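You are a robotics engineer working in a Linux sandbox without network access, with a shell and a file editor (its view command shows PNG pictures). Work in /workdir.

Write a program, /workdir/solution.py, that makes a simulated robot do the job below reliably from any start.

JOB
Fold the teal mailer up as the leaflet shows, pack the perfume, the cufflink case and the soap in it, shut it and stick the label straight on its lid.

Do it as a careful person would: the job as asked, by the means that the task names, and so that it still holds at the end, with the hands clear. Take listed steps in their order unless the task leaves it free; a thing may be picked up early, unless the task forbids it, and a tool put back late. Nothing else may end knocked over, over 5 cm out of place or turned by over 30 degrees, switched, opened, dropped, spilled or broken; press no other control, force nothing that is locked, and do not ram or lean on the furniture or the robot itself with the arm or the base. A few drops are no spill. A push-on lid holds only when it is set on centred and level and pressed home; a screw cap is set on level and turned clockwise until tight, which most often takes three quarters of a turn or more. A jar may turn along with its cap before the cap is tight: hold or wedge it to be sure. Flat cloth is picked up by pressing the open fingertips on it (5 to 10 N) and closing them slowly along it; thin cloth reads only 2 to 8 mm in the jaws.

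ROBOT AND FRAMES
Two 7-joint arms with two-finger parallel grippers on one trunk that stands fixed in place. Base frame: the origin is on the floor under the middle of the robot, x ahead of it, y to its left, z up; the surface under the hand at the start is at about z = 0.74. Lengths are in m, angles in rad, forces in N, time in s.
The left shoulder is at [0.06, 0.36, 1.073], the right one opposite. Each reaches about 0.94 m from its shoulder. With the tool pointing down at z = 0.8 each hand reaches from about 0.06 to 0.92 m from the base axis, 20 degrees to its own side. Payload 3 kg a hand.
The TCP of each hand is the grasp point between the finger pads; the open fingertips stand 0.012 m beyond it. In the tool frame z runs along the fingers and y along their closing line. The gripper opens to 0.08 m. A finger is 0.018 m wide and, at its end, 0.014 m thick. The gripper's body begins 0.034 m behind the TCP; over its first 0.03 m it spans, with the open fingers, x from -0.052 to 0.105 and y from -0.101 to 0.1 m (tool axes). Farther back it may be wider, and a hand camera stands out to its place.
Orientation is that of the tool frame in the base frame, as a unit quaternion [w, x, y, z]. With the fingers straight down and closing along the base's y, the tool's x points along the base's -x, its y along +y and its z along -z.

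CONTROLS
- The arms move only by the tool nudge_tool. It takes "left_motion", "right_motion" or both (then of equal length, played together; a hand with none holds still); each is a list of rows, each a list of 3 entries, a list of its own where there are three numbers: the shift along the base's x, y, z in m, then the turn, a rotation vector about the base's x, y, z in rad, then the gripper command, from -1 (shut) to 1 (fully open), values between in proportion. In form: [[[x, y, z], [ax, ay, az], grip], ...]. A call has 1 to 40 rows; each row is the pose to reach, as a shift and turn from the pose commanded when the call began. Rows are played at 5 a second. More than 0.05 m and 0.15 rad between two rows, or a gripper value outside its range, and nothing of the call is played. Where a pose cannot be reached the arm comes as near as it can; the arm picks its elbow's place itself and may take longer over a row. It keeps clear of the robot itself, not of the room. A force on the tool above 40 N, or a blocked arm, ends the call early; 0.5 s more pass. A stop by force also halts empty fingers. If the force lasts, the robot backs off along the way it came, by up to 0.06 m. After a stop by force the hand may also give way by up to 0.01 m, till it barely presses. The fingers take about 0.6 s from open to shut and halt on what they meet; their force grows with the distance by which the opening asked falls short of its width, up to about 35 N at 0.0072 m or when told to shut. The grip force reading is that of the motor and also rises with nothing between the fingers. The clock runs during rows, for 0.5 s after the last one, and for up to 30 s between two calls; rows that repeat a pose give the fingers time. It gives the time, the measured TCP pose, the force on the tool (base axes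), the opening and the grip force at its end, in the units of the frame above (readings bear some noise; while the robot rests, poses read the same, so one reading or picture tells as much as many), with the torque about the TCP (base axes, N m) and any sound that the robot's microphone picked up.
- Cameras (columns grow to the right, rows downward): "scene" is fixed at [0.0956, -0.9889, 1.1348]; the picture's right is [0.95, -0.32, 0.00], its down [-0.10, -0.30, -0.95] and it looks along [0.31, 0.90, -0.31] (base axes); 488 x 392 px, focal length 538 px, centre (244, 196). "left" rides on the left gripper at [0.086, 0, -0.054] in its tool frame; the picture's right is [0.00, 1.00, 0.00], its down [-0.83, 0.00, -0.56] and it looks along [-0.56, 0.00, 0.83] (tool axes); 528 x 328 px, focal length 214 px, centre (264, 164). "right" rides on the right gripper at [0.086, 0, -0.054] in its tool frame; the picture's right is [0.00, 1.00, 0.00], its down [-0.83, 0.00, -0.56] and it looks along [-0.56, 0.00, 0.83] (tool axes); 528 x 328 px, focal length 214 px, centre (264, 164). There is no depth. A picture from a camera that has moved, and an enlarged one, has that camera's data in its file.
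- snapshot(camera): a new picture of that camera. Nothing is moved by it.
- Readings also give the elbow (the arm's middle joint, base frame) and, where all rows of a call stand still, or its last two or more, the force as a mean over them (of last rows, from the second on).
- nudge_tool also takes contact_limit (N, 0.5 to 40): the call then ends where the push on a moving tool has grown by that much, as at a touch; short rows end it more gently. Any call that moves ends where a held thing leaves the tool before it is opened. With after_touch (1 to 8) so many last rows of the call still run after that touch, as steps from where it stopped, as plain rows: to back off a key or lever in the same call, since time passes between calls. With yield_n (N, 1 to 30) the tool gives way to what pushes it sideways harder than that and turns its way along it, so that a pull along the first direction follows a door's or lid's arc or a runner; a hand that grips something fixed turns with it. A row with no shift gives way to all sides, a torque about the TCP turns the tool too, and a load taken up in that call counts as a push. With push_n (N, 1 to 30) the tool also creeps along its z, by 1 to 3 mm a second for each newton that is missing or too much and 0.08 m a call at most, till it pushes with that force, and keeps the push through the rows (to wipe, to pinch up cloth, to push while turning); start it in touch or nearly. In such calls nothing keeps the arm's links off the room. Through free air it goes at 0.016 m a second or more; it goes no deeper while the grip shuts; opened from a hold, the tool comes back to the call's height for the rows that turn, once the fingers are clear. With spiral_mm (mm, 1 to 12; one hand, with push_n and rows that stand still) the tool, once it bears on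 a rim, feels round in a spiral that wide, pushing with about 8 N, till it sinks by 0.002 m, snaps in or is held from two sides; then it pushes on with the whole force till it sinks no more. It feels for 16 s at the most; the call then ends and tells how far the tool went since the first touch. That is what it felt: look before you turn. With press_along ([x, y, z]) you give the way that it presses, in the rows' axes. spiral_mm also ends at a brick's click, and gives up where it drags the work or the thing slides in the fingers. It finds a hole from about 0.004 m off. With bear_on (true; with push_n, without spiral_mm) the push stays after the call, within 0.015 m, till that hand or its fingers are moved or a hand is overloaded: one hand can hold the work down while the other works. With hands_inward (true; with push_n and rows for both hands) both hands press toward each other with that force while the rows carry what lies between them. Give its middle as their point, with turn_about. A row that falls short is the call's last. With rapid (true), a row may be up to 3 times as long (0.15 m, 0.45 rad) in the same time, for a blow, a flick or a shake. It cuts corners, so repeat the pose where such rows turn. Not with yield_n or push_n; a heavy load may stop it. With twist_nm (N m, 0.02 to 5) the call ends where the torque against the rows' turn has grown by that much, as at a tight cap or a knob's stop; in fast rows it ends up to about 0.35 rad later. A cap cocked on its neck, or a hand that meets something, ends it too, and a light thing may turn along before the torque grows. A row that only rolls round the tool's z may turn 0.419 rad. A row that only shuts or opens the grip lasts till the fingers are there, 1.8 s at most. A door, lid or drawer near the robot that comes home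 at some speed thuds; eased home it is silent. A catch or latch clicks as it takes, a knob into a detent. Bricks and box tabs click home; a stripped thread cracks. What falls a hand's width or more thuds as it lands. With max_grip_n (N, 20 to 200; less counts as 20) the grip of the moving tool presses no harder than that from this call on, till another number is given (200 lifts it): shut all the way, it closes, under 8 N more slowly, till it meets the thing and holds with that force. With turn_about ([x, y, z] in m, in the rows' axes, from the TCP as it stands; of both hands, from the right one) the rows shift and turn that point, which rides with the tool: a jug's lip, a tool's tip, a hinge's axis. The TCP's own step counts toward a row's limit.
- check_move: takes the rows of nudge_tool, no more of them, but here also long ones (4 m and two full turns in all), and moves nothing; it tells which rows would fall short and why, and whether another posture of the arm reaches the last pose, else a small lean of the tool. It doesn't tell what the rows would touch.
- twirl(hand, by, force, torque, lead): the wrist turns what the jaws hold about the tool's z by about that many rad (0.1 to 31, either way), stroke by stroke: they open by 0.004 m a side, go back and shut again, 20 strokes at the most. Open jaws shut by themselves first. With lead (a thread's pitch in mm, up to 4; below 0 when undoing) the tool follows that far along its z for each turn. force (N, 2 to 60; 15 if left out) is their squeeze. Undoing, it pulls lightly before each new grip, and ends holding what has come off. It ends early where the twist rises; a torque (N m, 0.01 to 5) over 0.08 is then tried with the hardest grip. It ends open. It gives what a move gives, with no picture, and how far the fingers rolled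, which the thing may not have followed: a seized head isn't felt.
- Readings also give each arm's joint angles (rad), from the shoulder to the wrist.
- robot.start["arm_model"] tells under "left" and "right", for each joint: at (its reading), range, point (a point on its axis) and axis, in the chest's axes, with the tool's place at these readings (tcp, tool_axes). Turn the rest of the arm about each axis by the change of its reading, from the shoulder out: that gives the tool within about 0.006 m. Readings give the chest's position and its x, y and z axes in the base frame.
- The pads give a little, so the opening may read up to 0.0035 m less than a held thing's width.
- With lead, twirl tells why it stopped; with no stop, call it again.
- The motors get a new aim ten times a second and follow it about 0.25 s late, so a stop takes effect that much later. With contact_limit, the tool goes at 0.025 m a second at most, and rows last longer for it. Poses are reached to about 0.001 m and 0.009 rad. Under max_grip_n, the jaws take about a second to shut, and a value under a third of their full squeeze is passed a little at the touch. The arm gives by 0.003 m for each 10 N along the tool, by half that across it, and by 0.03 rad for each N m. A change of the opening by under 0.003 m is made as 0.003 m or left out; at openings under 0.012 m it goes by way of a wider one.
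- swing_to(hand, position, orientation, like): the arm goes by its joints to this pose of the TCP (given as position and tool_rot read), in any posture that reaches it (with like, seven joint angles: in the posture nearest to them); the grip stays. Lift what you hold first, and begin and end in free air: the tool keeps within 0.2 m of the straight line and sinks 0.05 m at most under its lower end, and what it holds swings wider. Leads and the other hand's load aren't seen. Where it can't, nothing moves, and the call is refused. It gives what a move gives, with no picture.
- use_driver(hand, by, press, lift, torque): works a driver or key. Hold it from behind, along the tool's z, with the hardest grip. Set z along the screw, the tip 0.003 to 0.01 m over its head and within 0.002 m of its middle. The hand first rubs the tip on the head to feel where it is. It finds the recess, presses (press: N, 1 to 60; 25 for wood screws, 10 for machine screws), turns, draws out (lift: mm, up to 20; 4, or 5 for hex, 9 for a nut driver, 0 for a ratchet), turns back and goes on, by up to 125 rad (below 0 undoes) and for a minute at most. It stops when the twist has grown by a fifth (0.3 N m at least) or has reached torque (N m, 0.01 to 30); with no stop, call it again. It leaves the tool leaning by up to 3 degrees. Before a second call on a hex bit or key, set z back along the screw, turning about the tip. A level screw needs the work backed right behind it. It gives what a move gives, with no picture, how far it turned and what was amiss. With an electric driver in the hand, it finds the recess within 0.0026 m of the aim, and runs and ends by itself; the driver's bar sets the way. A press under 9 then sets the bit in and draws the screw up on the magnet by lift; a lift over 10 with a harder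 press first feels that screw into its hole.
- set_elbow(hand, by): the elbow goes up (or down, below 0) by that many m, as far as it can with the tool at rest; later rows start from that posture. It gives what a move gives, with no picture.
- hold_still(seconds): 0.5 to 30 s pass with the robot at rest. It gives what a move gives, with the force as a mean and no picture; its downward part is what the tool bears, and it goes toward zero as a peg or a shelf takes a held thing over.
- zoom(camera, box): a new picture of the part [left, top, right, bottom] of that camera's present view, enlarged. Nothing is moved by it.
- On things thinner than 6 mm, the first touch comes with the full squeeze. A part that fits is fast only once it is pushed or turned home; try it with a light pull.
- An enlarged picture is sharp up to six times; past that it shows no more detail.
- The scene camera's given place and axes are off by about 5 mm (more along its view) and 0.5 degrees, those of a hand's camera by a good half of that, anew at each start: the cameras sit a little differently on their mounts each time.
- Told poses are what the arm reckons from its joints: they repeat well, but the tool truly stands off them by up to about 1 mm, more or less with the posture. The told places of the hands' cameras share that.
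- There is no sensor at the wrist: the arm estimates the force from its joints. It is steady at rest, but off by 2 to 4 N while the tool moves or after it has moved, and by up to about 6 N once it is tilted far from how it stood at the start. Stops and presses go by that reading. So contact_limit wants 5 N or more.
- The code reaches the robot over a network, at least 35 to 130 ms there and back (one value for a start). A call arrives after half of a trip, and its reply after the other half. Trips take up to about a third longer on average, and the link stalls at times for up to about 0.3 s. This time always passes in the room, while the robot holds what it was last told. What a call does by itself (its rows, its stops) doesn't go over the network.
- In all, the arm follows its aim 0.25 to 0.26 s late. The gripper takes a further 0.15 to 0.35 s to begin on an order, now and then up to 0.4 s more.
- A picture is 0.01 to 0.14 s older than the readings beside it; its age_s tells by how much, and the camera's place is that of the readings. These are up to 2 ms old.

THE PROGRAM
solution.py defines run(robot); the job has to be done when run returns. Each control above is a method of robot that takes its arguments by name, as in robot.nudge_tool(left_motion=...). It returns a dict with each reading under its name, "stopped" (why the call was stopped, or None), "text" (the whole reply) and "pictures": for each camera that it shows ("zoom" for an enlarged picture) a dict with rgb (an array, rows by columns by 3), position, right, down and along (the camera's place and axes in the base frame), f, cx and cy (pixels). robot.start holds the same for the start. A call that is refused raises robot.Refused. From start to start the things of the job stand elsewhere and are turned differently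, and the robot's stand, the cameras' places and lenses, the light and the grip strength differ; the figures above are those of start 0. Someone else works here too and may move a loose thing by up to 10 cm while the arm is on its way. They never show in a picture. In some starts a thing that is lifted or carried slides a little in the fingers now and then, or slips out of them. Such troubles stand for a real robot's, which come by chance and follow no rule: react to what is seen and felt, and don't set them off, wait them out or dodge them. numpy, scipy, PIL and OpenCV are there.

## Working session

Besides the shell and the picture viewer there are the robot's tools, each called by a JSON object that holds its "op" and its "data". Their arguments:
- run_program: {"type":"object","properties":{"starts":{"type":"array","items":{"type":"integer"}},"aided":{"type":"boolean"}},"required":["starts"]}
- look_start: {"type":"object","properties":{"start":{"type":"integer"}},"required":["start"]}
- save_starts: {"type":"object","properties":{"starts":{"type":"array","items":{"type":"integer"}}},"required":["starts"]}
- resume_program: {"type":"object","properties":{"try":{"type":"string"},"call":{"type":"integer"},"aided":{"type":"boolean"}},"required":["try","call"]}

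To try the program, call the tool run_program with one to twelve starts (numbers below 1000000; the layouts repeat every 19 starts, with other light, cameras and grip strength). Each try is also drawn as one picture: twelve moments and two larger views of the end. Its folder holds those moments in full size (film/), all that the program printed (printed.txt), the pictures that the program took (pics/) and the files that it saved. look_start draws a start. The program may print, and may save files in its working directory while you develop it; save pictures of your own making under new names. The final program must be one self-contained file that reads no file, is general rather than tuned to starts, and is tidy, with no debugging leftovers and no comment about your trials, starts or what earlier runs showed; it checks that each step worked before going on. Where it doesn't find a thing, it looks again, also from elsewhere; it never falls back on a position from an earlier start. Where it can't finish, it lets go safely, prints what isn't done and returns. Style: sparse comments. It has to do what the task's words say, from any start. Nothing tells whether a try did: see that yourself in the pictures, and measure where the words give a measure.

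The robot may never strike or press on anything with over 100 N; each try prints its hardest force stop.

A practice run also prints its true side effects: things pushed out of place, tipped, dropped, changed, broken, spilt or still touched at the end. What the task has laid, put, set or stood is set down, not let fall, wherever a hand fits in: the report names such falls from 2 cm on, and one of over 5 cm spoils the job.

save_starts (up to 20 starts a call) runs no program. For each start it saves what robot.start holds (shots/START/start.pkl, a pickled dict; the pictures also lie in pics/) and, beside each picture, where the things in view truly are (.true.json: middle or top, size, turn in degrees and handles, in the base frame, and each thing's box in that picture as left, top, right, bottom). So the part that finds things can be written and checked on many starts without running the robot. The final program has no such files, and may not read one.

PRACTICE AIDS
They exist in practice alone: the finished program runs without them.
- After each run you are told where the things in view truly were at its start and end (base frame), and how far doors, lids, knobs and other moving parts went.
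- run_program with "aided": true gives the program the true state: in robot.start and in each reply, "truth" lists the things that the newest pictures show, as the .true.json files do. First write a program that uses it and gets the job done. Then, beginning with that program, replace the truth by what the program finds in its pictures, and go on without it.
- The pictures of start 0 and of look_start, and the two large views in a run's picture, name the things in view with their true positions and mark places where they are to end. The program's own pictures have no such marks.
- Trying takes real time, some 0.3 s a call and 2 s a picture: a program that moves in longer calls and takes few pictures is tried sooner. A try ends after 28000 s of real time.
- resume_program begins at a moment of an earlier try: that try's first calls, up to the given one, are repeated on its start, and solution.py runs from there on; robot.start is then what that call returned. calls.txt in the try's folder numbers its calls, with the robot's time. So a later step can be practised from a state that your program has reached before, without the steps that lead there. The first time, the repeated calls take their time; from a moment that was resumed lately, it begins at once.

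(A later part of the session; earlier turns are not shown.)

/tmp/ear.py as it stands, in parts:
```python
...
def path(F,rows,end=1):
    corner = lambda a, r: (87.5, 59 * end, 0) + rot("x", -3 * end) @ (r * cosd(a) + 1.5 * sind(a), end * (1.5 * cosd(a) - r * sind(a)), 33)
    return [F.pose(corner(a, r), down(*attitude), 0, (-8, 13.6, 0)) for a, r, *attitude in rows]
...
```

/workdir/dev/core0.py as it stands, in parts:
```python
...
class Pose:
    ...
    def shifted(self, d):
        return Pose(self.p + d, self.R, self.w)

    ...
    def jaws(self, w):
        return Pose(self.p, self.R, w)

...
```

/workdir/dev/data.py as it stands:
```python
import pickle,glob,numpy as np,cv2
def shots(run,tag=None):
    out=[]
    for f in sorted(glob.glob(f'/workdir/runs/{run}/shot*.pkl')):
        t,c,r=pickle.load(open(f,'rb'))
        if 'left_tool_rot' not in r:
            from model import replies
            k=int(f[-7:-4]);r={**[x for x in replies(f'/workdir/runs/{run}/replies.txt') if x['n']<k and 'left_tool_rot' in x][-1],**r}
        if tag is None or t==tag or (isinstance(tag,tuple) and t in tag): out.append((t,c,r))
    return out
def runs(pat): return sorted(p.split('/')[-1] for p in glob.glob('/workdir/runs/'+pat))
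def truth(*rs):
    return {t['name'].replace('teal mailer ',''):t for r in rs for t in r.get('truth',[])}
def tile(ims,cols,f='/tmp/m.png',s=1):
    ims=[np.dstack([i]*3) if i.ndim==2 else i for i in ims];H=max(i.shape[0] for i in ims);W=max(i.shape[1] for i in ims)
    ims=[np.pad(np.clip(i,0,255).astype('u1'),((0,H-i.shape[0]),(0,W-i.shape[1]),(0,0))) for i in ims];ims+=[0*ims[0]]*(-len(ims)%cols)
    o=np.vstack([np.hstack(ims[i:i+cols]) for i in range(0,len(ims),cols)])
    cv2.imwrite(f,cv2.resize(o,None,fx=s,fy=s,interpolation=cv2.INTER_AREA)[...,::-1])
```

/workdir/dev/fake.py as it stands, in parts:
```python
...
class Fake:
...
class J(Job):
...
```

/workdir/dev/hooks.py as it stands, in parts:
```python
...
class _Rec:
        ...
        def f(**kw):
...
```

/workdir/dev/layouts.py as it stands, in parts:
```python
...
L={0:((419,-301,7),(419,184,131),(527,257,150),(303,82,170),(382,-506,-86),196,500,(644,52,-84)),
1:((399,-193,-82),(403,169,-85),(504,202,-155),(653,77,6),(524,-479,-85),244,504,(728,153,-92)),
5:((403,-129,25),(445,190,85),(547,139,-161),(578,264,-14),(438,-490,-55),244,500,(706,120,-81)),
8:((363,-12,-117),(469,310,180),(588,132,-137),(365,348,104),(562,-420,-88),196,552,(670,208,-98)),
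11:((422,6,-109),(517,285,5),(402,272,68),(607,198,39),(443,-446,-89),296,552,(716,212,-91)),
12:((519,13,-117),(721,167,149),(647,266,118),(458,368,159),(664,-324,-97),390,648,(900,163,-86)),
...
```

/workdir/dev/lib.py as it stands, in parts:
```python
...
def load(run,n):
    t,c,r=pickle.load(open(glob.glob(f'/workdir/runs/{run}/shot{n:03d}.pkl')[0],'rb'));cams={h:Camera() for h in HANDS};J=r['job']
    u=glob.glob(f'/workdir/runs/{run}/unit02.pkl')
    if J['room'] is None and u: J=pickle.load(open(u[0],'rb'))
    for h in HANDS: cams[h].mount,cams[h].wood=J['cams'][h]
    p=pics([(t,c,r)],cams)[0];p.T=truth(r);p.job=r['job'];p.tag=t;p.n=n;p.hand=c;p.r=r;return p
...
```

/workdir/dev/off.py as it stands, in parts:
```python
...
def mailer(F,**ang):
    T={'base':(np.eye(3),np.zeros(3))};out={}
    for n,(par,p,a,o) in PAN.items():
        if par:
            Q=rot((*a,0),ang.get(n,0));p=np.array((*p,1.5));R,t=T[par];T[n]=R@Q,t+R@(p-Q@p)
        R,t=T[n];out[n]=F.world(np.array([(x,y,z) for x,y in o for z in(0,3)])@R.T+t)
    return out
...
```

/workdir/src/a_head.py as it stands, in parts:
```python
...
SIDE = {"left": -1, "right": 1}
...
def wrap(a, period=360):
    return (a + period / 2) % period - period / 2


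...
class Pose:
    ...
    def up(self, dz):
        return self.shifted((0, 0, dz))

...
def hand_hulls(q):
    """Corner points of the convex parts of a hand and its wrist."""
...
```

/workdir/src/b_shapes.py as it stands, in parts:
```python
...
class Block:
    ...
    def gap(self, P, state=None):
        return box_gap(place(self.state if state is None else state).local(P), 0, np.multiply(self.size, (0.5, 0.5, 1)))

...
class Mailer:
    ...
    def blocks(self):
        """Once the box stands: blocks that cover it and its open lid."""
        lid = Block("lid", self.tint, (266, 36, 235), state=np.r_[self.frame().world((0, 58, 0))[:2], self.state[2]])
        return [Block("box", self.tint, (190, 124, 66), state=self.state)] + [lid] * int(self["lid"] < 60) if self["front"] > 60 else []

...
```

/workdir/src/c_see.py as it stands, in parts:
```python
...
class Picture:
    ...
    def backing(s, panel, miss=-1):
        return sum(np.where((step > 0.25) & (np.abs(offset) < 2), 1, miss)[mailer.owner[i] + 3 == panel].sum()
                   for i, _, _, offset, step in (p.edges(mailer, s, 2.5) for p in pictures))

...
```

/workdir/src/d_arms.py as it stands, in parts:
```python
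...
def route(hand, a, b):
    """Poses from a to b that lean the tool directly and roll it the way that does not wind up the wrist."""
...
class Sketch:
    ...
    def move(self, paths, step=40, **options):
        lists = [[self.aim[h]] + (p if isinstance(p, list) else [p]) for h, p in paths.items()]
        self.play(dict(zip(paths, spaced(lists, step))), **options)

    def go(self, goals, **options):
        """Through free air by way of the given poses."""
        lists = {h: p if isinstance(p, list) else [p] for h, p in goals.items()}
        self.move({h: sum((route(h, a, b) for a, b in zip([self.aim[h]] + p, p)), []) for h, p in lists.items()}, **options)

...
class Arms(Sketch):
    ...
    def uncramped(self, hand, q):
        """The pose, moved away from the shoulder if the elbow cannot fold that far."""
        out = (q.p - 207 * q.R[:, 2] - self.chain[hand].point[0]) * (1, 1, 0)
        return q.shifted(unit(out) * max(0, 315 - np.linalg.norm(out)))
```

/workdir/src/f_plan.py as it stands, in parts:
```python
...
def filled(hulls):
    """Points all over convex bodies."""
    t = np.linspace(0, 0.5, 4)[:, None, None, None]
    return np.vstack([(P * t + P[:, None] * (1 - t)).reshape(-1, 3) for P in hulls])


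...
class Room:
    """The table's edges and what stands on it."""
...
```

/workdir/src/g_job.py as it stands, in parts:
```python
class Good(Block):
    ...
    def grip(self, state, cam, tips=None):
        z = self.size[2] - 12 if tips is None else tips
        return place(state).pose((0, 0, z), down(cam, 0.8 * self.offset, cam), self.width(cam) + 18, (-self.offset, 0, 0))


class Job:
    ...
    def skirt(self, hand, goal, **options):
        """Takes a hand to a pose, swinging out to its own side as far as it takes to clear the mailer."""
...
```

```bash
cd /workdir && cat src/d_arms.py src/f_plan.py
```

```text
class Chain:
    """Kinematics of one arm."""

    def __init__(self, start, hand):
        self.hand, m = hand, start["arm_model"][hand]
        C, c = np.array(start["chest axes"]).T, np.array(start["chest position"])
        self.at, self.range = np.array(m["at"]), np.array(m["range"])
        self.point, self.axis = (np.array(m["point"]) @ C.T + c) * 1000, unit(np.array(m["axis"]) @ C.T)
        self.tcp, self.R = (C @ m["tcp"] + c) * 1000, C @ np.array(m["tool_axes"]).T

    def forward(self, q):
        """The tool's pose, its Jacobian and the joints' places."""
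        R, t, points, axes = np.eye(3), np.zeros(3), [], []
        for p, a, Q in zip(self.point, self.axis, Rot.from_rotvec(self.axis * (q - self.at)[:, None]).as_matrix()):
            points.append(R @ p + t)
            axes.append(R @ a)
            t, R = t + R @ (p - Q @ p), R @ Q
        pose = Pose(R @ self.tcp + t, R @ self.R)
        return pose, np.vstack([np.cross(axes, pose.p - points).T / 300, np.transpose(axes)]), points

    def follow(self, q, goal, steps=2):
        for _ in range(steps):
            pose, J, _ = self.forward(q)
            error = np.r_[(goal.p - pose.p) / 300, Rot.from_matrix(goal.R @ pose.R.T).as_rotvec()]
            q = q + J.T @ np.linalg.solve(J @ J.T + 1e-3 * np.eye(6), error)
        return q

    def easy(self, goal):
        """The joint angles for a pose with the elbow up and a little out, which keeps the forearms apart."""
        q = self.at
        for pose in route(self.hand, Pose(self.tcp, self.R), goal) + [goal] * 6:
            q = self.follow(q + (q[2] - ELBOW_OUT) * np.array((0.7, 0, -0.7, 0, 0, 0, 0)), pose)
        return q

    def margin(self, q):
        return np.minimum(q - self.range[:, 0], self.range[:, 1] - q)

    def balls(self, q):
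        """Middles of balls that stand for the wrist, forearm and elbow, and for the shoulder."""
        pose, J, points = self.forward(q)
        inward, back = SIDE[self.hand] * J[3:, 5], unit(points[3] - points[4])
        forearm = points[4] + np.array([(85, 0), (85, 60), (55, 130), (0, 220), (30, 390)]) @ (inward, back)
        elbow, shoulder = points[3] + np.outer((-55, 55), J[3:, 3]), points[0] + np.outer((-80, 0, 80), J[3:, 1])
        return np.vstack([forearm, elbow, pose.p - 230 * pose.R[:, 2]]), shoulder

    def trace(self, q, path):
        """The joint angles along a path, as the arm would pick them."""
        return np.array([q := self.follow(q, pose) for pose in spaced([[self.forward(q)[0]] + path])[0]])

    def postures(self, q):
        """Other joint angles that leave the tool where it is."""
        pose = self.forward(q)[0]
        for sign in (1, -1):
            x, way = q, None
            for _ in range(5):
                v = np.linalg.svd(self.forward(x)[1])[2][-1]
                way = v * (sign if way is None else np.sign(v @ way))
                x = self.follow(x + 0.35 * way, pose, 3)
                yield x


def spaced(paths, step=40):
    """Cuts paths that are played together into rows, leaving out their first poses."""
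    n = max(map(len, paths))
    paths, rows = [p + p[-1:] * (n - len(p)) for p in paths], [[] for _ in paths]
    for i in range(n - 1):
        k = int(max((p[i].gap(p[i + 1]) / (step, 0.14)).max() for p in paths) - 1e-6) + 1
        for p, out in zip(paths, rows):
            out += [p[i].toward(p[i + 1], (j + 1) / k) for j in range(k)]
    return rows


def lean_and_roll(A, B):
    lean = Rot.align_vectors([B[:, 2]], [A[:, 2]])[0]
    return lean.as_rotvec(), np.degrees(Rot.from_matrix((lean.as_matrix() @ A).T @ B).as_rotvec()[2])


def route(hand, a, b):
    """Poses from a to b that lean the tool directly and roll it the way that does not wind up the wrist."""
    lean, roll = lean_and_roll(a.R, b.R)
    slack = down(180 + 60 * SIDE[hand])
    unwound = lean_and_roll(slack, b.R)[1] - lean_and_roll(slack, a.R)[1]
    roll = unwound + wrap(roll - unwound)
    n = int(max(np.linalg.norm(b.p - a.p) / 39, np.hypot(np.linalg.norm(lean), np.radians(roll)) / 0.135)) + 1
    return [Pose(a.p + (b.p - a.p) * t, Rot.from_rotvec(lean * t).as_matrix() @ a.R @ rot("z", roll * t), b.w)
            for t in np.arange(1, n + 1) / n]


class Sketch:
    """Stands in for the arms and notes where a step would take the hands."""

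    def __init__(self, aim):
        self.aim, self.poses, self.clicks = aim, [], 0

    def measured(self, hand):
        return self.aim[hand]

    def force(self, hand):
        return np.zeros(3)

    def move(self, paths, step=40, **options):
        lists = [[self.aim[h]] + (p if isinstance(p, list) else [p]) for h, p in paths.items()]
        self.play(dict(zip(paths, spaced(lists, step))), **options)

    def go(self, goals, **options):
        """Through free air by way of the given poses."""
        lists = {h: p if isinstance(p, list) else [p] for h, p in goals.items()}
        self.move({h: sum((route(h, a, b) for a, b in zip([self.aim[h]] + p, p)), []) for h, p in lists.items()}, **options)

    def play(self, rows, **options):
        for hand, poses in rows.items():
            self.poses += poses
            self.aim[hand] = poses[-1]

    def prepare(self, hand, path, alone=True):
        pass

    def unwind(self, hand, leeway=0.7):
        pass


class Arms(Sketch):
    def __init__(self, robot):
        self.robot, self.reply, self.carrying = robot, robot.start, False
        self.chain = {h: Chain(robot.start, h) for h in HANDS}
        super().__init__({h: self.measured(h) for h in HANDS})

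    def measured(self, hand):
        w, x, y, z = self.reply[hand + "_tool_rot"]
        return Pose(np.array(self.reply[hand + "_position"]) * 1000, Rot.from_quat([x, y, z, w]).as_matrix(),
                    np.clip(self.reply[hand + "_width"] * 1000, 0, 80))

    def force(self, hand):
        return np.array(self.reply[hand + "_wrist_force"])

    def motion(self, hand, poses):
        a = self.aim[hand]
        return [[((q.p - a.p) / 1000).tolist(), Rot.from_matrix(q.R @ a.R.T).as_rotvec().tolist(),
                 float(np.clip(q.w / 40 - 1, -1, 1))] for q in poses]

    def play(self, rows, **options):
        while any(rows.values()):
            part = {h: poses[:40] for h, poses in rows.items()}
            try:
                self.reply = self.robot.nudge_tool(**{h + "_motion": self.motion(h, p) for h, p in part.items()}, **options)
            except self.robot.Refused as refusal:
                raise Stopped(str(refusal)) from None
            text = self.reply["text"]
            short = [1000 * float(m) + 200 * float(rad) for m, rad in re.findall(r"short by ([\d.]+) m and ([\d.]+) rad", text)]
            why = self.reply["stopped"] or "out of reach" * (max(short, default=0) > 15)
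            row = int((re.findall(r"stopped in row (\d+)", text) or [41])[0])
            self.clicks += " ".join(re.findall(r"heard: (.*)", text)).count("click")
            self.aim.update({h: poses[:row][-1] for h, poses in part.items()})
            for h in HANDS:
                now = self.measured(h).jaws(self.aim[h].w)
                if why or short or now.gap(self.aim[h])[0] > max(1.3, np.linalg.norm(self.force(h))):
                    self.aim[h] = now
            if why and "left the tool" not in why:
                raise (Cramped if short or "robot's body" in why else Stopped)(why)
            if why and self.carrying:
                self.carrying = False
                raise Stopped(why)
            rows = {h: poses[max(1, row - 1):] for h, poses in rows.items()}

    def visit(self, poses):
        """Takes the hands to poses in the open, keeping their height until they are nearly there."""
        poses = {h: self.uncramped(h, q) for h, q in poses.items()}
        try:
            self.go({h: [self.aloft(h, q), q] for h, q in poses.items()})
        except Cramped:
            for hand, pose in poses.items():
                self.swing(hand, pose)
            self.go(poses)
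        for hand in poses:
            self.unwind(hand)

    def aloft(self, hand, q):
        return q.up(max(0, min(self.aim[hand].p[2], TABLE + 210) - q.p[2]))

    def joints(self, hand):
        return np.array(self.reply[hand + "_joint angles"])

    def prepare(self, hand, path, alone=True):
        """In free air, takes a posture from which the path stays inside the joints' ranges and clear of the robot."""
        chain, now = self.chain[hand], self.joints(hand)
        other = [self.chain[h].balls(self.joints(h))[0] for h in HANDS if h != hand and alone]

        def gap(q):
            forearm, shoulder = chain.balls(q)
            return np.linalg.norm(forearm[:, None] - np.vstack([shoulder, *other]), axis=-1).min() - 110

        def worth(q):
            Q = chain.trace(q, path)
            room = min(0.5, np.delete(chain.margin(Q), 3, 1).min())
            tight = max(0, 45 - min(map(gap, Q[::-4])))
            return room - 0.1 * np.abs(Q[:, 4]).max() - 0.05 * np.linalg.norm(q - now) - tight / 120

        stay = worth(now)
        best = max(chain.easy(self.aim[hand]), *chain.postures(now), key=worth) if stay < 0.3 else now
        if best is not now and worth(best) > stay + 0.08:
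            self.swing(hand, self.aim[hand], best)

    def unwind(self, hand, leeway=0.7):
        q = self.joints(hand)
        if not -leeway < q[2] - ELBOW_OUT < 0.7 or abs(q[4]) > 1.7:
            self.swing(hand, self.aim[hand])

    def swing(self, hand, pose, joints=None):
        x, y, z, w = Rot.from_matrix(pose.R).as_quat().tolist()
        like = (self.chain[hand].easy(pose) if joints is None else joints).tolist()
        with suppress(self.robot.Refused):
            self.reply = self.robot.swing_to(hand=hand, position=(pose.p / 1000).tolist(), orientation=[w, x, y, z], like=like)
            self.aim[hand] = (self.measured(hand) if self.reply["stopped"] else pose).jaws(self.aim[hand].w)

    def uncramped(self, hand, q):
        """The pose, moved away from the shoulder if the elbow cannot fold that far."""
        out = (q.p - 207 * q.R[:, 2] - self.chain[hand].point[0]) * (1, 1, 0)
        return q.shifted(unit(out) * max(0, 315 - np.linalg.norm(out)))


def crowding(gap, wanted):
    return np.maximum(wanted - gap, 0) ** 2


def filled(hulls):
    """Points all over convex bodies."""
    t = np.linspace(0, 0.5, 4)[:, None, None, None]
    return np.vstack([(P * t + P[:, None] * (1 - t)).reshape(-1, 3) for P in hulls])


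def hand_gap(q, blocks):
    return min((b.gap(filled(hand_hulls(q))).min() for b in blocks), default=np.inf)


def underside(P):
    """Thins points to the lowest one over each patch of table."""
    P = P[np.argsort(P[:, 2])]
    return P[np.unique(np.round(P[:, :2] / 14) @ (1000, 1), return_index=True)[1]]


def swept(steps):
    """The room that the hands need for (step, side) pairs, about a mailer at the origin that faces the robot."""
    sketch = Sketch({h: ready(place((0, 0, -90)), h) for h in HANDS})
    for step, side in steps:
        step(sketch, place((0, 0, -90), side))
    poses = sketch.poses[:1]
    for q in sketch.poses:
        if (q.gap(poses[-1]) > (10, 0.08)).any():
            poses.append(q)
    return underside(np.vstack([underside(filled(hand_hulls(q))) for q in poses]))


class Room:
    """The table's edges and what stands on it."""

    def __init__(self, front, left, foot, label):
        self.front, self.left, self.leaflet, self.label = front, left, place(foot), label

    def gap(self, P, blocks=()):
        """From points to the nearest of the robot's stand, the leaflet, the label's feeder and the given blocks."""
        gaps = [box_gap(P, (0, 0, TABLE - 50), (145, 500, 52)),
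                box_gap(self.leaflet.local(P) @ rot("x", -30), (0, 100, 150), (225, 100, 165)),
                box_gap(self.label.frame().local(P), (0, 29, 0), (60, 71, 70))]
        return np.min(gaps + [b.gap(P) for b in blocks], 0)

    def inside(self, P):
        """How far points lie from the table's edges and the leaflet's foot."""
        return np.min([P[..., 0] - self.front, self.left - P[..., 1],
                       box_gap(self.leaflet.local(P), (0, 200, 0), (225, 200, 100))], 0)


class Stage:
    """Where the mailer may lie for some steps: clear of everything, and where the arms have room in their joints."""

    def __init__(self, room, steps, body, nearest, farthest, ideal):
        self.room, self.nearest, self.farthest, self.ideal = room, nearest, farthest, ideal
        self.cloud = underside(np.vstack([swept(steps), body]))

    def cost(self, spots, turn=0):
        x, gap = spots[:, 0], self.room.gap(self.cloud @ rot("z", turn).T + np.pad(spots, ((0, 0), (0, 1)))[:, None]).min(1)
        return (crowding(gap, 25) + crowding(x - self.nearest, 25) + crowding(self.farthest - x, 25)
                + (((spots - self.ideal) / (14, 20)) ** 2).sum(1))

    def choose(self, near):
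        """The best spot, with a liking for staying near the last one."""
        best = np.array((450.0, 20.0))
        for step, n in ((25, 8), (5, 4)):
            spots = best + step * np.mgrid[-n:n + 1, -n:n + 1].reshape(2, -1).T
            best = spots[(self.cost(spots) + 0.1 * np.linalg.norm(spots - near[:2], axis=1)).argmin()]
        self.spot = np.r_[best, -90]
        if self.suits(near, 20):
            self.spot = np.r_[near[:2], -90]
        return self.spot

    def suits(self, state, leeway=90, straight=6):
        turn = wrap(state[2] + 90)
        return self.cost(state[None, :2], turn)[0] - self.cost(self.spot[None, :2])[0] + straight * turn ** 2 < leeway


class Slide:
    """Strokes that take the blank to a spot, round whatever is in the way; places are those of its middle."""

    STEP, MIDDLE, FOLLOWS = np.array((12, 12, 7.5)), np.array((0, 50, 0)), np.array((0.9, 0.9, 0.72))

    def __init__(self, room, mailer, spot, blocks):
        self.room, self.mailer, self.blocks = room, mailer, blocks
        goal = self.middle(spot)
        self.first = goal - self.STEP * np.round((goal - (room.front + 45, -400, -270)) / self.STEP)
        self.nodes = self.first + self.STEP * np.moveaxis(np.mgrid[:28, :58, :48], 0, -1)
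        free, toll = room.gap(grid(1), blocks), []
        rim = mailer.rim(np.r_[0, 0, 0, mailer.state[3:]])[0]
        rim = underside(rim[mailer.cut & (rim[:, 2] < TABLE + 80)]) - self.MIDDLE
        for nodes in np.moveaxis(self.nodes, 2, 0):
            P = nodes[:, :, None, :2] + (rim @ rot("z", nodes[0, 0, 2]).T)[:, :2]
            gap = ndimage.map_coordinates(free, np.moveaxis(P - (GRID_X[0], GRID_Y[0]), -1, 0) / CELL, order=0).min(-1)
            toll.append((crowding(gap, 25) + crowding(nodes[..., 0] - room.front, 75)) / 100)
        self.toll = np.stack(toll, -1)
        self.rest = np.where(np.abs(self.nodes - goal).max(-1) < 1, 0.0, 1e6)
        lengths = np.linalg.norm(np.mgrid[-1:2, -1:2, -1:2].T * (1, 1, 2), axis=-1).T
        for _ in range(80):
            self.rest = np.minimum(self.rest, self.toll + ndimage.grey_erosion(self.rest, structure=-lengths, mode="nearest"))

    def middle(self, state):
        return np.r_[place(state).world(self.MIDDLE)[:2], wrap(state[2] + 90) - 90]

    def stroke(self, state):
        """The next stroke's two lines and spread, and where it should leave the blank."""
        now = self.middle(state)
        way = self.nodes - now
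        near = (np.hypot(way[..., 0], way[..., 1]) < 170) & (np.abs(way[..., 2]) < (44 if self.mailer["back"] < 15 else 12))
        steps = np.abs(way[near] / self.STEP)
        along = (now + way[near] * np.linspace(0.1, 1, 10)[:, None, None] - self.first) / self.STEP
        toll = ndimage.map_coordinates(self.toll, np.moveaxis(along, -1, 0), order=1, mode="nearest").mean(0)
        order = np.argsort(self.rest[near] + 0.6 * np.linalg.norm(steps * (1, 1, 2), axis=1) + 0.8 * toll * steps.max(1))
        options = []
        for end in self.nodes[near][order[np.arange(16) ** 2]]:
            after = np.r_[place(end).world(-self.MIDDLE)[:2], end[2]]
            options.append((*max(self.holds(state, after), key=lambda hold: hold[0]), after))
            if options[-1][0] > 8:
                break
        return max(options, key=lambda option: option[0])[1:]

    def holds(self, before, after):
        """Ways to press on the blank for a stroke, each with the room that it leaves."""
        flat = [(y, 105, skew) for y in (15, 50, 85, 115) for skew in (0, -20, 20)]
        for y, spread, skew in flat if self.mailer["back"] < 15 else [(-22, 192, wrap(before[2] + 90))]:
            ends = [place(s).world((0, y, 0))[:2] for s in (before, after)]
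            way = np.r_[ends[1] - ends[0], wrap(after[2] - before[2])] / self.FOLLOWS
            a = np.r_[ends[0], -90 + skew * max(0, 1 - abs(way[2]) / 60) - way[2] / 2]
            room = 20
            for line, state in ((a, before), (a + way, after)):
                for h in HANDS:
                    tip = place(line, SIDE[h]).world((spread, 0, 0))
                    room = min(room, tip[0] - self.room.front - 8, self.mailer.depth(place(state).local(tip)) - 4,
                               self.room.gap(np.vstack(hand_hulls(shove_pose(h, line, spread))), self.blocks).min())
            yield room - 0.02 * (y + abs(skew)), a, a + way, spread
```

```bash
cd /workdir && cat src/a_head.py
```

```text
import re
from contextlib import suppress

import cv2
import numpy as np
from scipy import ndimage
from scipy.optimize import least_squares
from scipy.spatial.transform import Rotation as Rot

# Lengths are in mm and angles in degrees.
HANDS = ("left", "right")
SIDE = {"left": -1, "right": 1}
TABLE, CARD, TIP = 740.0, 3.0, 12.4
ELBOW_OUT = 0.45
CELL = 4.0
GRID_X, GRID_Y = np.arange(40, 1040, CELL), np.arange(-760, 740, CELL)


class Trouble(Exception):
    """A step cannot be finished."""


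class Stopped(Trouble):
    """A move ended early."""


class Cramped(Stopped):
    """An arm could not follow a move."""


def sind(a):
    return np.sin(np.radians(a))


def cosd(a):
    return np.cos(np.radians(a))


def wrap(a, period=360):
    return (a + period / 2) % period - period / 2


def unit(v):
    return v / (np.linalg.norm(v, axis=-1, keepdims=True) + 1e-12)


def rot(axis, deg):
    a = np.array({"x": (1, 0, 0), "y": (0, 1, 0), "z": (0, 0, 1)}[axis] if isinstance(axis, str) else axis, float)
    return Rot.from_rotvec(unit(a) * np.radians(deg)).as_matrix()


def down(cam, lean=0, toward=0):
    """Fingers down with the camera toward the azimuth cam; the wrist leans toward another azimuth."""
    return rot((-sind(toward), cosd(toward), 0), lean) @ rot("z", cam) @ np.diag([1.0, -1.0, -1.0])


class Pose:
    """TCP, tool axes and jaw opening."""

    def __init__(self, p, R, w=0.0):
        self.p, self.R, self.w = np.array(p, float), R, w

    def shifted(self, d):
        return Pose(self.p + d, self.R, self.w)

    def up(self, dz):
        return self.shifted((0, 0, dz))

    def jaws(self, w):
        return Pose(self.p, self.R, w)

    def toward(self, o, t):
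        v = Rot.from_matrix(o.R @ self.R.T).as_rotvec()
        return Pose(self.p + (o.p - self.p) * t, Rot.from_rotvec(v * t).as_matrix() @ self.R, self.w + (o.w - self.w) * t)

    def gap(self, o):
        return np.array([np.linalg.norm(o.p - self.p), Rot.from_matrix(o.R @ self.R.T).magnitude()])


class Frame:
    """A frame on the table; with side -1 its x is mirrored, so that either hand can work at +x."""

    def __init__(self, o, yaw, side=1):
        self.o, self.yaw, self.side = np.array(o, float), yaw, side
        self.R = rot("z", yaw) @ np.diag([side, 1.0, 1.0])

    def facing(self, side):
        return Frame(self.o, self.yaw, side)

    def world(self, p):
        return np.asarray(p, float) @ self.R.T + self.o

    def local(self, p):
        return (np.asarray(p, float) - self.o) @ self.R

    def pose(self, p, R, w=0.0, at=(0, 0, 0)):
        """The pose that puts the tool point `at` (from the fingertips' middle) on the local point p."""
        p = np.asarray(p, float) - R @ (np.array(at, float) + (0, 0, TIP))
        return Pose(self.world(p), self.R @ R @ np.diag([1.0, self.side, 1.0]), w)


def place(state, side=1):
    return Frame((state[0], state[1], TABLE), state[2], side)


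def hand_hulls(q):
    """Corner points of the convex parts of a hand and its wrist."""
    def box(xs, ys, zs):
        return [(x, y, z) for x in xs for y in ys for z in zs]

    def drum(r, zs):
        return [(r * cosd(a), r * sind(a), z) for a in range(0, 360, 45) for z in zs]

    h = q.w / 2
    parts = [box((-17, 17), (-92, 92), (-46.5,)) + box((-20, 20), (-101, 101), (-56,)) + box((-29, 29), (-96, 96), (-118, -150)),
             box((-52, -30), (-16, 16), (-58, -98)),
             [(x, y, z) for y in (-13, 13) for x, z in ((90, -61), (109, -83), (88, -97), (73, -75), (28, -110), (26, -99))],
             drum(48, (-125, -210)) + drum(58, (-260, -300))]
    for s in (-1, 1):
        parts += [box((-8.8, 8.8), (s * h, s * (h + 13.5)), (0, -18)),
                  box((-8.8, 8.8), (s * (h + 7), s * (h + 15)), (-18,)) + box((-10.5, 10.5), (s * (h + 10), s * (h + 24.5)), (-35, -47))]
    return [(np.array(P) + (0, 0, TIP)) @ q.R.T + q.p for P in parts]
```

```bash
cd /workdir && ./ed <<'E'
@@ e_
        arms.move({work: [roll(88, 12, 60, 4), roll(88, 12, 110, 6), roll(60, 12, 150, 6), backing(140, 70, 130)]})
=>
        arms.move({work: [roll(88, 12)] * 4 + [roll(88, 12, 60, 4), roll(88, 12, 110, 6), roll(60, 12, 150, 6), backing(140, 70, 130)]})
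@@ g_
        """Takes a hand to a pose, swinging out to its own side as far as it takes to clear the mailer."""
        ends, out = (self.arms.aim[hand], goal), np.array((0, -SIDE[hand], 0))
=>
        """Takes a hand to a pose, out to its own side as far as it takes to clear the mailer, and round the leaflet."""
        def clearance(way):
            poses = [q for a, b in zip(way, way[1:]) for q in route(hand, a, b)]
            return min(12, *(self.room.gap(filled(hand_hulls(q)), self.mailer.blocks()).min() for q in poses))

        ends, out = (self.arms.aim[hand], goal), np.array((0, -SIDE[hand], 0))
@@ g_
        self.arms.go({hand: way + [goal]}, **options)
=>
        near, far = sorted(way, key=lambda q: q.p[0])
        detour = [way[0], far.shifted((near.p[0] - far.p[0], 0, 0)), way[1]]
        self.arms.go({hand: (detour if clearance(detour) > clearance(way) + 3 else way) + [goal]}, **options)
E
cat fkq; sed -n 1,80p dev/fake.py; ls runs | tail -30; ls runs/084*131*| head -20
```

```text
#!/bin/bash
/workdir/fk "$@" | sed 's/set_down+[23] l right [a-z]* -0;\?//g;s/pinch_wall+3 l left wing -1;//;s/visit+4 l left wing 6;//;s/curl_sider knob.lobe 2[0-9];//;s/shove+1[01] . [a-z ]*\(ear\|wing\|lid\) -\?[0-9];//g' | tr -s ' ' | cut -c1-400
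"""kinematic stand-in: joint limits, clearances, durations"""
from lib import *
import sys,model,collections
from layouts import L
class Fake:
    class Refused(Exception): pass
    def __init__(s):
        s.start=pickle.load(open('/workdir/shots/12/start.pkl','rb'));s.ch={h:Chain(s.start,h) for h in HANDS};s.q={h:s.ch[h].at for h in HANDS}
        s.p={h:s.ch[h].forward(s.q[h])[0].jaws(80) for h in HANDS};s.t=0;s.n=0;s.bad=collections.OrderedDict();s.start={**s.start,**s.reply()};s.held=0
        import core0;s.old={h:core0.Chain(s.start,h) for h in HANDS}
    def reply(s):
        r={'text':'heard: click','stopped':None}
        for h in HANDS:
            x,y,z,w=Rot.from_matrix(s.p[h].R).as_quat();r|={h+'_position':s.p[h].p/1000,h+'_tool_rot':[w,x,y,z],h+'_width':s.p[h].w/1000,h+'_wrist_force':[0,0,0],h+'_joint angles':s.q[h]}
        return r
    def flag(s,where,what,v,lim):
        if v<lim: s.bad[where,what]=min(v,s.bad.get((where,what),1e9))
    def nudge_tool(s,**kw):
        fr=sys._getframe(1)
        while fr.f_code.co_name in('play','move','go','views','<listcomp>'): fr=fr.f_back
        where=f'{fr.f_code.co_name}+{fr.f_lineno-fr.f_code.co_firstlineno}'
        if where.startswith('look'): where='look@'+s.lastw
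        else: s.lastw=where
        p0=dict(s.p);rows={h:kw[h+'_motion'] for h in HANDS if h+'_motion' in kw};s.n+=1;s.t+=.65;j=s.job
        for i in range(len(next(iter(rows.values())))):
            s.t+=.2
            for h,r in rows.items():
                q=Pose(p0[h].p+np.array(r[i][0])*1000,Rot.from_rotvec(r[i][1]).as_matrix()@p0[h].R,(r[i][2]+1)*40);assert (q.gap(s.p[h])<(50,.15)).all(),where
                s.p[h]=q;s.q[h]=s.ch[h].follow(s.q[h],q,3);m=s.ch[h].margin(s.q[h]);m[3]+=.1;s.flag(where,f'{h[0]} j{m.argmin()+1}',m.min()*100,8)
                s.flag(where,f'{h[0]} stretch',s.q[h][3]*100,65);s.flag(where,f'{h[0]} own',(lambda a,b:np.linalg.norm(a[:,None]-b,axis=-1).min()-110)(*s.ch[h].balls(s.q[h])),22)
                if j.room:
                    P=filled(hand_hulls(q));s.flag(where,h[0]+' room',j.room.gap(P,[g for g in j.goods if not g.foot and g is not getattr(j,'cur',0)]).min(),10 if 'take_label' not in where else -12)
                    s.flag(where,h[0]+' table',np.vstack(hand_hulls(q)[:4])[:,2].min()-740,3)
                    if 'go' in(sys._getframe(3).f_code.co_name,) or where.startswith(('stow','pick','set_down','shove+')):
                        m=j.mailer;T=m.placements(j.true);P=P[P[:,2]>752]
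                        for (n,pn),(R,t) in zip(m.panels.items(),T):
                            o=np.array(pn[3]);s.flag(where,h[0]+' '+n,box_gap((P-t)@R,(*(o.max(0)+o.min(0))/2,1.5),(*(o.max(0)-o.min(0))/2,1.5)).min(),.5 if 'set_down' in where or 'stow' in where else 7)
            if i%3==0:
                d=model.near(*[model.arm_world(s.old[h],s.q[h],s.p[h].w,Pose) for h in HANDS],45)
                if d: s.flag((where+f':{i}' if len(sys.argv)>2 else where.split('+')[0])+(j.pinching or ' ')[0],d[0][1]+'/'+d[0][2],d[0][0],27)
        return s.reply()
    def swing_to(s,hand,like,**kw): s.q[hand]=np.array(like);s.t+=4;s.swings+=1;return s.reply()
    swings=0
import lib;lib.fit=lambda m,s,*a:(s,1)
class J(Job):
    def survey(s):
        l=s.l;s.mailer.state[:3]=l[0];s.true=s.mailer.state.copy()
        for b,v in zip(s.goods+[s.label],l[1:5]): b.state=np.array(v,float)
        s.arms.go({h:s.lookout(h) for h in HANDS});s.arms.go({h:s.lookout(h,480,240,0,0) for h in HANDS});s.room=Room(*l[5:],s.label);s.look();s.trail=[]
    def picture(s,h): return None
    def look(s,**e):
        for n,a in e.items(): s.mailer[n]=a
        if np.abs(s.true-s.mailer.state)[:3].max()>1: s.trail.append(','.join(f'{v:.0f}' for v in s.mailer.state[:3]))
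        s.true=s.mailer.state.copy();s.views({h:ready(s.stand(),h) for h in HANDS if h!=s.pinching})
        for h in HANDS:
            if h!=s.pinching and s.mailer['front']>20: s.views({h:peek(s.stand(),h,s.mailer['lid']>60)});s.arms.visit({h:ready(s.stand(),h)})
    def find(s,b,*a): s.cur=b;return True
    def check_grip(s,*a): pass
    def stow(s,g): super().stow(g);g.done=1
    def packed(s,g): return hasattr(g,'done')
    def straighten(s,D): s.on=Block('','',(9,9,0));s.on.state=s.mailer.state
    def stuck(s): return getattr(s,'on',None)
    def park(s,g): r=super().park(g);st=g.state;s.trail.append(f'{g.name[:4]}>{st[0]:.0f},{st[1]:.0f}');s.cur=0;return r
if __name__=='__main__':
  for k in map(int,sys.argv[1:2]):
    R=Fake();j=J(R);R.job=j;j.l=L[k];R.lastw=''
    try:
        for f in(j.fold_up,j.pack,j.shut,j.stick): f()
    except Trouble as e: print('TROUBLE',e)
    print(f'== {k} t={R.t:.0f} calls={R.n} swings={R.swings}',*[f'{n}:{s.spot[0]:.0f},{s.spot[1]:.0f}({s.cost(s.spot[None,:2])[0]:.0f})' for n,s in j.stages.items()]);print('  ',*j.trail)
    print('  ','; '.join(f'{w} {a} {v:.0f}' for (w,a),v in R.bad.items()),flush=True)
082_start106
082_start107
082_start108
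082_start109
082_start110
082_start111
083_start112
083_start113
083_start114
083_start115
083_start116
083_start117
083_start118
083_start119
083_start120
083_start121
083_start122
083_start123
084_start124
084_start125
084_start126
084_start127
084_start128
084_start129
084_start130
084_start131
084_start132
084_start133
084_start134
084_start135
calls.txt
film
film.png
log.txt
pics
printed.txt
replies.txt
shot002.pkl
shot003.pkl
shot005.pkl
shot006.pkl
shot008.pkl
shot009.pkl
shot012.pkl
shot015.pkl
shot018.pkl
shot021.pkl
shot022.pkl
shot026.pkl
shot029.pkl
```

```bash
cd /workdir && ./ed <<'E'
@@ g_
        detour = [way[0], far.shifted((near.p[0] - far.p[0], 0, 0)), way[1]]
=>
        detour = [way[0], self.arms.uncramped(hand, far.shifted((near.p[0] - far.p[0], 0, 0))), way[1]]
E
cat > /tmp/fkd.py <<'E'
import sys
sys.path.insert(0,'/workdir/dev')
import fake
from fake import *
k=int(sys.argv[1])
R=Fake();j=J(R);R.job=j;j.l=L[k];R.lastw=''
go=j.arms.go
def go2(goals,**o):
    fr=sys._getframe(1)
    if fr.f_code.co_name=='skirt':
        lo=fr.f_locals;p=next(iter(goals.values()))
        cw=lo['clearance'](lo['way'])
        if len(p)==4 or cw<10: print('  skirt',sys._getframe(2).f_code.co_name,'DETOUR' if len(p)==4 else '',[q.p.round().tolist() for q in p],round(cw),round(lo['clearance'](lo['detour'])))
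    go(goals,**o)
j.arms.go=go2
for f in(j.fold_up,j.pack): f()
print('==',k,'; '.join(f'{w} {a} {v:.0f}' for (w,a),v in R.bad.items() if 'skirt' in w))
E
time (printf '%s\n' 0 1 2 3 4 5 6 7 8 9 11 12 13 14 15 16 17 18 | xargs -P2 -I{} sh -c './py /tmp/fkd.py {} > /tmp/fkd{}.txt 2>&1'); for i in 0 1 2 3 4 5 6 7 8 9 11 12 13 14 15 16 17 18; do cut -c1-260 /tmp/fkd$i.txt; done
```

```text
== 0 
== 1 
== 2 
Traceback (most recent call last):
  File "/tmp/fkd.py", line 6, in <module>
    R=Fake();j=J(R);R.job=j;j.l=L[k];R.lastw=''
                                ~^^^
KeyError: 3
== 4 
== 5 
Traceback (most recent call last):
  File "/tmp/fkd.py", line 6, in <module>
    R=Fake();j=J(R);R.job=j;j.l=L[k];R.lastw=''
                                ~^^^
KeyError: 6
== 7 
== 8 
Traceback (most recent call last):
  File "/tmp/fkd.py", line 6, in <module>
    R=Fake();j=J(R);R.job=j;j.l=L[k];R.lastw=''
                                ~^^^
KeyError: 9
== 11 
== 12 
== 13 
== 14 
Traceback (most recent call last):
  File "/tmp/fkd.py", line 6, in <module>
    R=Fake();j=J(R);R.job=j;j.l=L[k];R.lastw=''
                                ~^^^
KeyError: 15
== 16 
Traceback (most recent call last):
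  File "/tmp/fkd.py", line 6, in <module>
    R=Fake();j=J(R);R.job=j;j.l=L[k];R.lastw=''
                                ~^^^
KeyError: 17
== 18 
real	6m6.581s
user	10m3.692s
sys	0m2.361s
```

```bash
cd /workdir && cat dev/hooks.py | head -120; grep -n "skirt\|park" runs/084_start131/log.txt | head -40; ls runs/084_start131/unit*
```

```text
# ---- dev hooks
import pickle as _pk, sys as _sys, time as _time, traceback as _tb, base64 as _b64
_TN={'front':'front wall','back':'back wall','lid':'lid','tuck':'tuck flap'}
for _h in HANDS:
    for _a,_b in(('front ear','front ear'),('back ear','back ear'),('outer','outer wall'),('top','wall top'),('inner','inner wall'),('wing','lid wing')): _TN[f'{_h} {_a}']=f'{_h} {_b}'
def _ab(n): return ''.join(w[0] for w in n.split()).upper() if n!='lid' else 'LID'
def _v(x,d=0): return ','.join(f'{a:.{d}f}' for a in np.ravel(x))
def _ts(t): return np.r_[np.array(t['centre'])*1000,t['yaw'],t['tilt']]
class _Done(Exception): pass
_CHEAT=False
class _Rec:
    def __init__(s,r):
        s.r=r;s.start=r.start;s.Refused=r.Refused;s.n=_RESUME['n'] if _RESUME else 0;s.f=open('replies.txt','w');s.l=open('log.txt','w');s.T={};s.seen={};s.t=0;s.job=None;s.note(r.start)
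    def log(s,*a): print(*a,file=s.l,flush=True)
    def note(s,o):
        new={t['name'].replace('teal mailer ',''):t for t in o.get('truth',[])};s.T.update(new);out=''
        s.fresh=getattr(s,'fresh') | set(new) if 'fresh' in s.__dict__ else set()
        for n,t in s.T.items():
            v=np.array([t['now']]) if 'now' in t else _ts(t) if 'tilt' in t else None
            if v is not None and np.abs(v-s.seen.get(n,0)).max()>1.6: s.seen[n]=v;out+=f" {_ab(n) if 'now' in t else n.split()[-1]}={_v(v)}"
        return out
    def __getattr__(s,k):
        def f(**kw):
            fr=_sys._getframe(1)
            while fr.f_code.co_name in('play','move','go','visit','views','picture','<listcomp>','g'): fr=fr.f_back
            where=f'{fr.f_code.co_name}+{fr.f_lineno-fr.f_code.co_firstlineno}'
            s.n+=1
            try: o=getattr(s.r,k)(**kw)
            except s.Refused as e: s.log(s.n,where,'!! REFUSED',k,e);raise
            s.f.write(f'== {s.n} {k}\n'+o.get('text','')+'\n');s.f.flush()
            if k=='snapshot':
                _pk.dump((where,kw['camera'],{**{a:b for a,b in s.job.arms.reply.items() if a!='pictures'},**o,'truth':list(s.T.values()),'job':_state(s.job)}),open(f'shot{s.n:03d}.pkl','wb'));d=s.note(o)
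                if d: s.log(s.n,'shot',d)
            else:
                s.t=o['time_s'];x=' | '.join(l[:110] for l in o['text'].split('\n') if not l.startswith(('stops so far','time_s','left_','right_','chest','left joints allow','right joints allow')))
                F=' '.join(f"{h[0]}F={_v(o[h+'_wrist_force'])}" for h in HANDS if np.linalg.norm(o[h+'_wrist_force'])>7)
                s.log(s.n,f'{s.t:.0f}s',where if k=='nudge_tool' else k,F,s.note(o),'!! '+x if x else '')
            return o
        return f
def _state(j):
    r=j.room
    return _pk.loads(_pk.dumps(dict(n=j.robot.n,cams={h:(c.mount,c.wood) for h,c in j.cameras.items()},mailer=j.mailer.state,blocks=[(b.state,b.foot,b.size) for b in j.goods+[j.label]],
        room=r and (r.front,r.left,np.r_[r.leaflet.o[:2],r.leaflet.yaw]),spots={k:s.spot for k,s in j.stages.items()},pinching=j.pinching,aim={h:(q.p,q.R,q.w) for h,q in j.arms.aim.items()})))
def _restore(j,S):
    for h,c in j.cameras.items(): c.mount,c.wood=S['cams'][h]
    j.mailer.state=S['mailer'].copy();j.pinching=S['pinching'];j.arms.aim={h:Pose(*q) for h,q in S['aim'].items()}
    for b,v in zip(j.goods+[j.label],S['blocks']): b.state,b.foot,b.size=v
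    for h,u in (('left',10),('right',13)):
        if S['i']>u: j.mailer.lock(h)
    j.room=Room(*S['room'],j.label)
    if S['spots']:
        _plan(j)
        for k,s in S['spots'].items(): j.stages[k].spot=s
_plan=Job.plan;_U=dict(i=0,depth=0,trail=[]);_Q={}
def _unit(name):
    f=getattr(Job,name)
    def g(j,*a,**kw):
        R=j.robot;top=not _U['depth']
        if top:
            _U['i']+=1
            if _RESUME and _U['i']<_RESUME['i']: return
            if _RESUME and _U['i']==_RESUME['i']:
                _restore(j,_RESUME)
                if _U['i']>13: _U['depth']+=1;j.look();_U['depth']-=1
            if _U['i']>_UNTIL: raise _Done()
            tag=getattr(a[0],'__name__',str(a[0])[:24]) if a else name;_U['tag']=f"{_U['i']}:{tag}"
            R.log(f"#### unit {_U['i']} {tag} call {R.n}");_pk.dump({**_state(j),'i':_U['i']},open(f"unit{_U['i']:02d}.pkl",'wb'))
        _U['depth']+=1;t0=_time.process_time()
        if name=='look': R.fresh=set()
        try: return f(j,*a,**kw)
        finally:
            _U['depth']-=1;T=R.T;m=j.mailer
            if name in('look','survey'):
                s=f"  >{name} {_v(m.state[:3])} share={_Q.get('fit',0):.2f} ov={_Q.get('overlap',0):.2f} cpu={_time.process_time()-t0:.1f}"
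                if 'teal mailer' in T:
                    s+=' err='+_v(wrap(m.state[:3]-_ts(T['teal mailer'])[[0,1,3]]),1)+''.join(f" {_ab(b)}:{m[a]:.0f}/{T[b]['now']:.0f}" for a,b in _TN.items() if b in T and abs(m[a]-T[b]['now'])>5)
                else: s+=''.join(f' {_ab(b)}={m[a]:.0f}' for a,b in _TN.items() if abs(m[a])>3)
                R.log(s)
                if name=='look' and 'teal mailer' in T and _CHEAT:
                    tr=_ts(T['teal mailer'])[[0,1,3]]
                    if np.abs(wrap(m.state[:3]-tr)).max()>3.5: m.state[:3]=tr;R.log('  !! CHEAT pose')
                    for a,b in _TN.items():
                        if b in R.fresh and abs(m[a]-T[b]['now'])>14: m[a]=T[b]['now'];R.log('  !! CHEAT',a)
            if name=='survey' and j.room: R.log('  room',j.room.front,j.room.left,_v(_state(j)['room'][2]),f"cal={_Q['calibrate']:.2f} lines={_Q['table_lines']:.2f}",*[_v(c.mount,1) for c in j.cameras.values()])
            if name=='plan': R.log('  spots',*[f'{k}:{_v(s.spot[:2])}({s.cost(s.spot[None,:2])[0]:.0f})' for k,s in j.stages.items()],f'cpu={_time.process_time()-t0:.1f}')
            if name=='find':
                b=a[0];R.log(f"  >find {b.name} {_v(b.state) if b.state is not None else ''} match={_Q['search']:.2f} share={_Q.get('fit',0):.2f}",_v(wrap(b.state-_ts(T[b.name])[[0,1,3]],180),1) if b.name in T and b.state is not None else '')
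    setattr(Job,name,g)
for _n in('survey','plan','clear_space','look','fold','lock','retry','stick','find'): _unit(_n)
def _spy(name):
    f=globals()[name]
    def g(*a,**kw):
        o=f(*a,**kw)
        if name=='fit' and isinstance(a[0],HeldLabel) and abs(a[1][2]-_U['R'].job.mailer.state[2])<1 and _U.setdefault('k',0)!=_U['R'].n: _U['k']=_U['R'].n;_U['R'].log('  >held',_v(o[0],1),f'{o[1]:.2f}')
        _Q[name]=o[0]/o[1] if name=='overlap' else o[-1] if isinstance(o,tuple) else o;return o
    globals()[name]=g
for _n in('fit','overlap','search','calibrate','table_lines'): _spy(_n)
_run,_init=run,Job.__init__
def _init2(j,robot): _init(j,robot);robot.job=j
Job.__init__=_init2
def run(robot):
    R=_U['R']=_Rec(robot)
    def init(s,*a): R.log('  !!',type(s).__name__,str(a[0])[:70])
    Trouble.__init__=init
    try: _run(R)
    except _Done: pass
    except Exception: R.log(_tb.format_exc());print(_tb.format_exc()[-300:])
    print(_U.get('tag'),f't={R.t:.0f}')
9:10 11s skirt+7   
17:13 16s skirt+7   
21:17 23s skirt+7   perfume=500,202,751,-133,0 
26:23 34s skirt+7   
30:27 39s skirt+7   
34:31 45s skirt+7   
38:36 54s skirt+7   perfume=497,398,780,-180,0 
41:39 60s skirt+7   
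44:42 64s skirt+7   
48:46 68s skirt+7   
52:51 78s skirt+7   soap=617,400,778,90,0 
55:54 86s skirt+7   
58:57 90s skirt+7   
62:61 94s skirt+7   
67:67 109s skirt+7   case=697,440,779,90,1 leaflet=769,111,873,-86,0 
70:70 116s skirt+7   
296:313 607s skirt+7   
300:317 611s skirt+7   
304:322 618s skirt+7   perfume=425,334,779,-180,0 
316:337 645s skirt+7   
320:341 650s skirt+7   
324:346 659s skirt+7   case=445,334,781,90,0 
337:362 689s skirt+7   
341:366 694s skirt+7   
345:371 702s skirt+7   soap=399,335,781,90,0 
402:436 861s skirt+7   
runs/084_start131/unit01.pkl
runs/084_start131/unit02.pkl
runs/084_start131/unit03.pkl
runs/084_start131/unit04.pkl
runs/084_start131/unit05.pkl
runs/084_start131/unit06.pkl
runs/084_start131/unit07.pkl
runs/084_start131/unit08.pkl
runs/084_start131/unit09.pkl
runs/084_start131/unit10.pkl
runs/084_start131/unit11.pkl
runs/084_start131/unit12.pkl
runs/084_start131/unit13.pkl
runs/084_start131/unit14.pkl
runs/084_start131/unit15.pkl
runs/084_start131/unit16.pkl
runs/084_start131/unit17.pkl
runs/084_start131/unit18.pkl
runs/084_start131/unit19.pkl
runs/084_start131/unit20.pkl
```

```bash
cd /workdir && sed -n 60,72p runs/084_start131/log.txt | cut -c1-200; grep -n "room" runs/084_start131/log.txt; cat > /tmp/t131.py <<'E'
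from lib import *
import pickle
S=pickle.load(open('/workdir/runs/084_start131/unit04.pkl','rb'))
class R: start=pickle.load(open('/workdir/shots/12/start.pkl','rb'))
j=Job(R)
j.mailer.state=S['mailer']
for b,v in zip(j.goods+[j.label],S['blocks']): b.state,b.foot,b.size=v
j.room=Room(*S['room'],j.label);print(S['room'])
g=j.goods[1]
sh=pickle.load(open('/workdir/runs/084_start131/shot062.pkl','rb')) if 0 else None
for cam in (0,90,180,270):
  for y0 in (0,20,40,-30):
    a=g.grip(np.array((492,56,y0+90)),cam).jaws(0).up(28);st=np.array((697,440,0.));st[2]=wrap(st[2]+cam-150,180)+150-cam
    b=g.grip(st,cam).jaws(0).up(28)
    j.arms.aim['left']=a
    def go(goals,**o):
        import sys
        lo=sys._getframe(1).f_locals;print(cam,y0,[q.p.round().tolist() for q in goals['left']],round(lo['clearance'](lo['way'])),round(lo['clearance'](lo['detour'])))
    j.arms.go=go
    j.skirt('left',b)
E
./py /tmp/t131.py
```

```text
  >find cufflink case 493,56,-161 match=0.65 share=0.25 2.2,-0.8,-0.6
60 93s pick+4   
61 94s skirt+7   
62 96s swing_to   
64 99s pick+8   
65 101s pick+9   
66 102s pick+12   case=492,56,779,-161,0 
67 109s skirt+7   case=697,440,779,90,1 leaflet=769,111,873,-86,0 
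68 111s set_down+2   case=697,440,751,90,1 
69 113s set_down+4   
70 116s skirt+7   
71 118s seen_from+6   
  >find cufflink case 698,439,-90 match=0.82 share=0.23 1.4,-1.3,0.4
13:  room 192.0 500.0 664,92,-84 cal=0.98 lines=0.65 -0.4,1.2,-0.9,0.1,0.2,0.4 1.8,-0.2,-6.8,-0.6,0.4,-0.1
(np.float64(192.0), np.float64(500.0), array([664.,  92., -84.]))
0 0 [[492.0, 70.0, 786.0], [683.0, 440.0, 786.0], [683.0, 440.0, 786.0]] 12 12
0 20 [[487.0, 69.0, 786.0], [683.0, 440.0, 786.0], [683.0, 440.0, 786.0]] 12 12
0 40 [[483.0, 67.0, 786.0], [683.0, 440.0, 786.0], [683.0, 440.0, 786.0]] 12 12
0 -30 [[499.0, 68.0, 786.0], [499.0, 440.0, 786.0], [683.0, 440.0, 786.0], [683.0, 440.0, 786.0]] 4 12
90 0 [[478.0, 56.0, 786.0], [697.0, 454.0, 786.0], [697.0, 454.0, 786.0]] 12 12
90 20 [[479.0, 51.0, 786.0], [697.0, 454.0, 786.0], [697.0, 454.0, 786.0]] 12 12
90 40 [[481.0, 47.0, 786.0], [697.0, 454.0, 786.0], [697.0, 454.0, 786.0]] 11 12
90 -30 [[480.0, 63.0, 786.0], [480.0, 454.0, 786.0], [697.0, 454.0, 786.0], [697.0, 454.0, 786.0]] -2 12
180 0 [[492.0, 42.0, 786.0], [492.0, 440.0, 786.0], [683.0, 440.0, 786.0], [683.0, 440.0, 786.0]] -2 12
180 20 [[497.0, 43.0, 786.0], [497.0, 440.0, 786.0], [683.0, 440.0, 786.0], [683.0, 440.0, 786.0]] -3 12
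180 40 [[501.0, 45.0, 786.0], [501.0, 440.0, 786.0], [683.0, 440.0, 786.0], [683.0, 440.0, 786.0]] -14 12
180 -30 [[485.0, 44.0, 786.0], [485.0, 440.0, 786.0], [683.0, 440.0, 786.0], [683.0, 440.0, 786.0]] 2 12
270 0 [[506.0, 56.0, 786.0], [506.0, 454.0, 786.0], [697.0, 454.0, 786.0], [697.0, 454.0, 786.0]] -32 12
270 20 [[505.0, 61.0, 786.0], [505.0, 454.0, 786.0], [697.0, 454.0, 786.0], [697.0, 454.0, 786.0]] -30 12
270 40 [[503.0, 65.0, 786.0], [503.0, 454.0, 786.0], [697.0, 454.0, 786.0], [697.0, 454.0, 786.0]] -29 12
270 -30 [[504.0, 49.0, 786.0], [504.0, 454.0, 786.0], [697.0, 454.0, 786.0], [697.0, 454.0, 786.0]] -31 12
```

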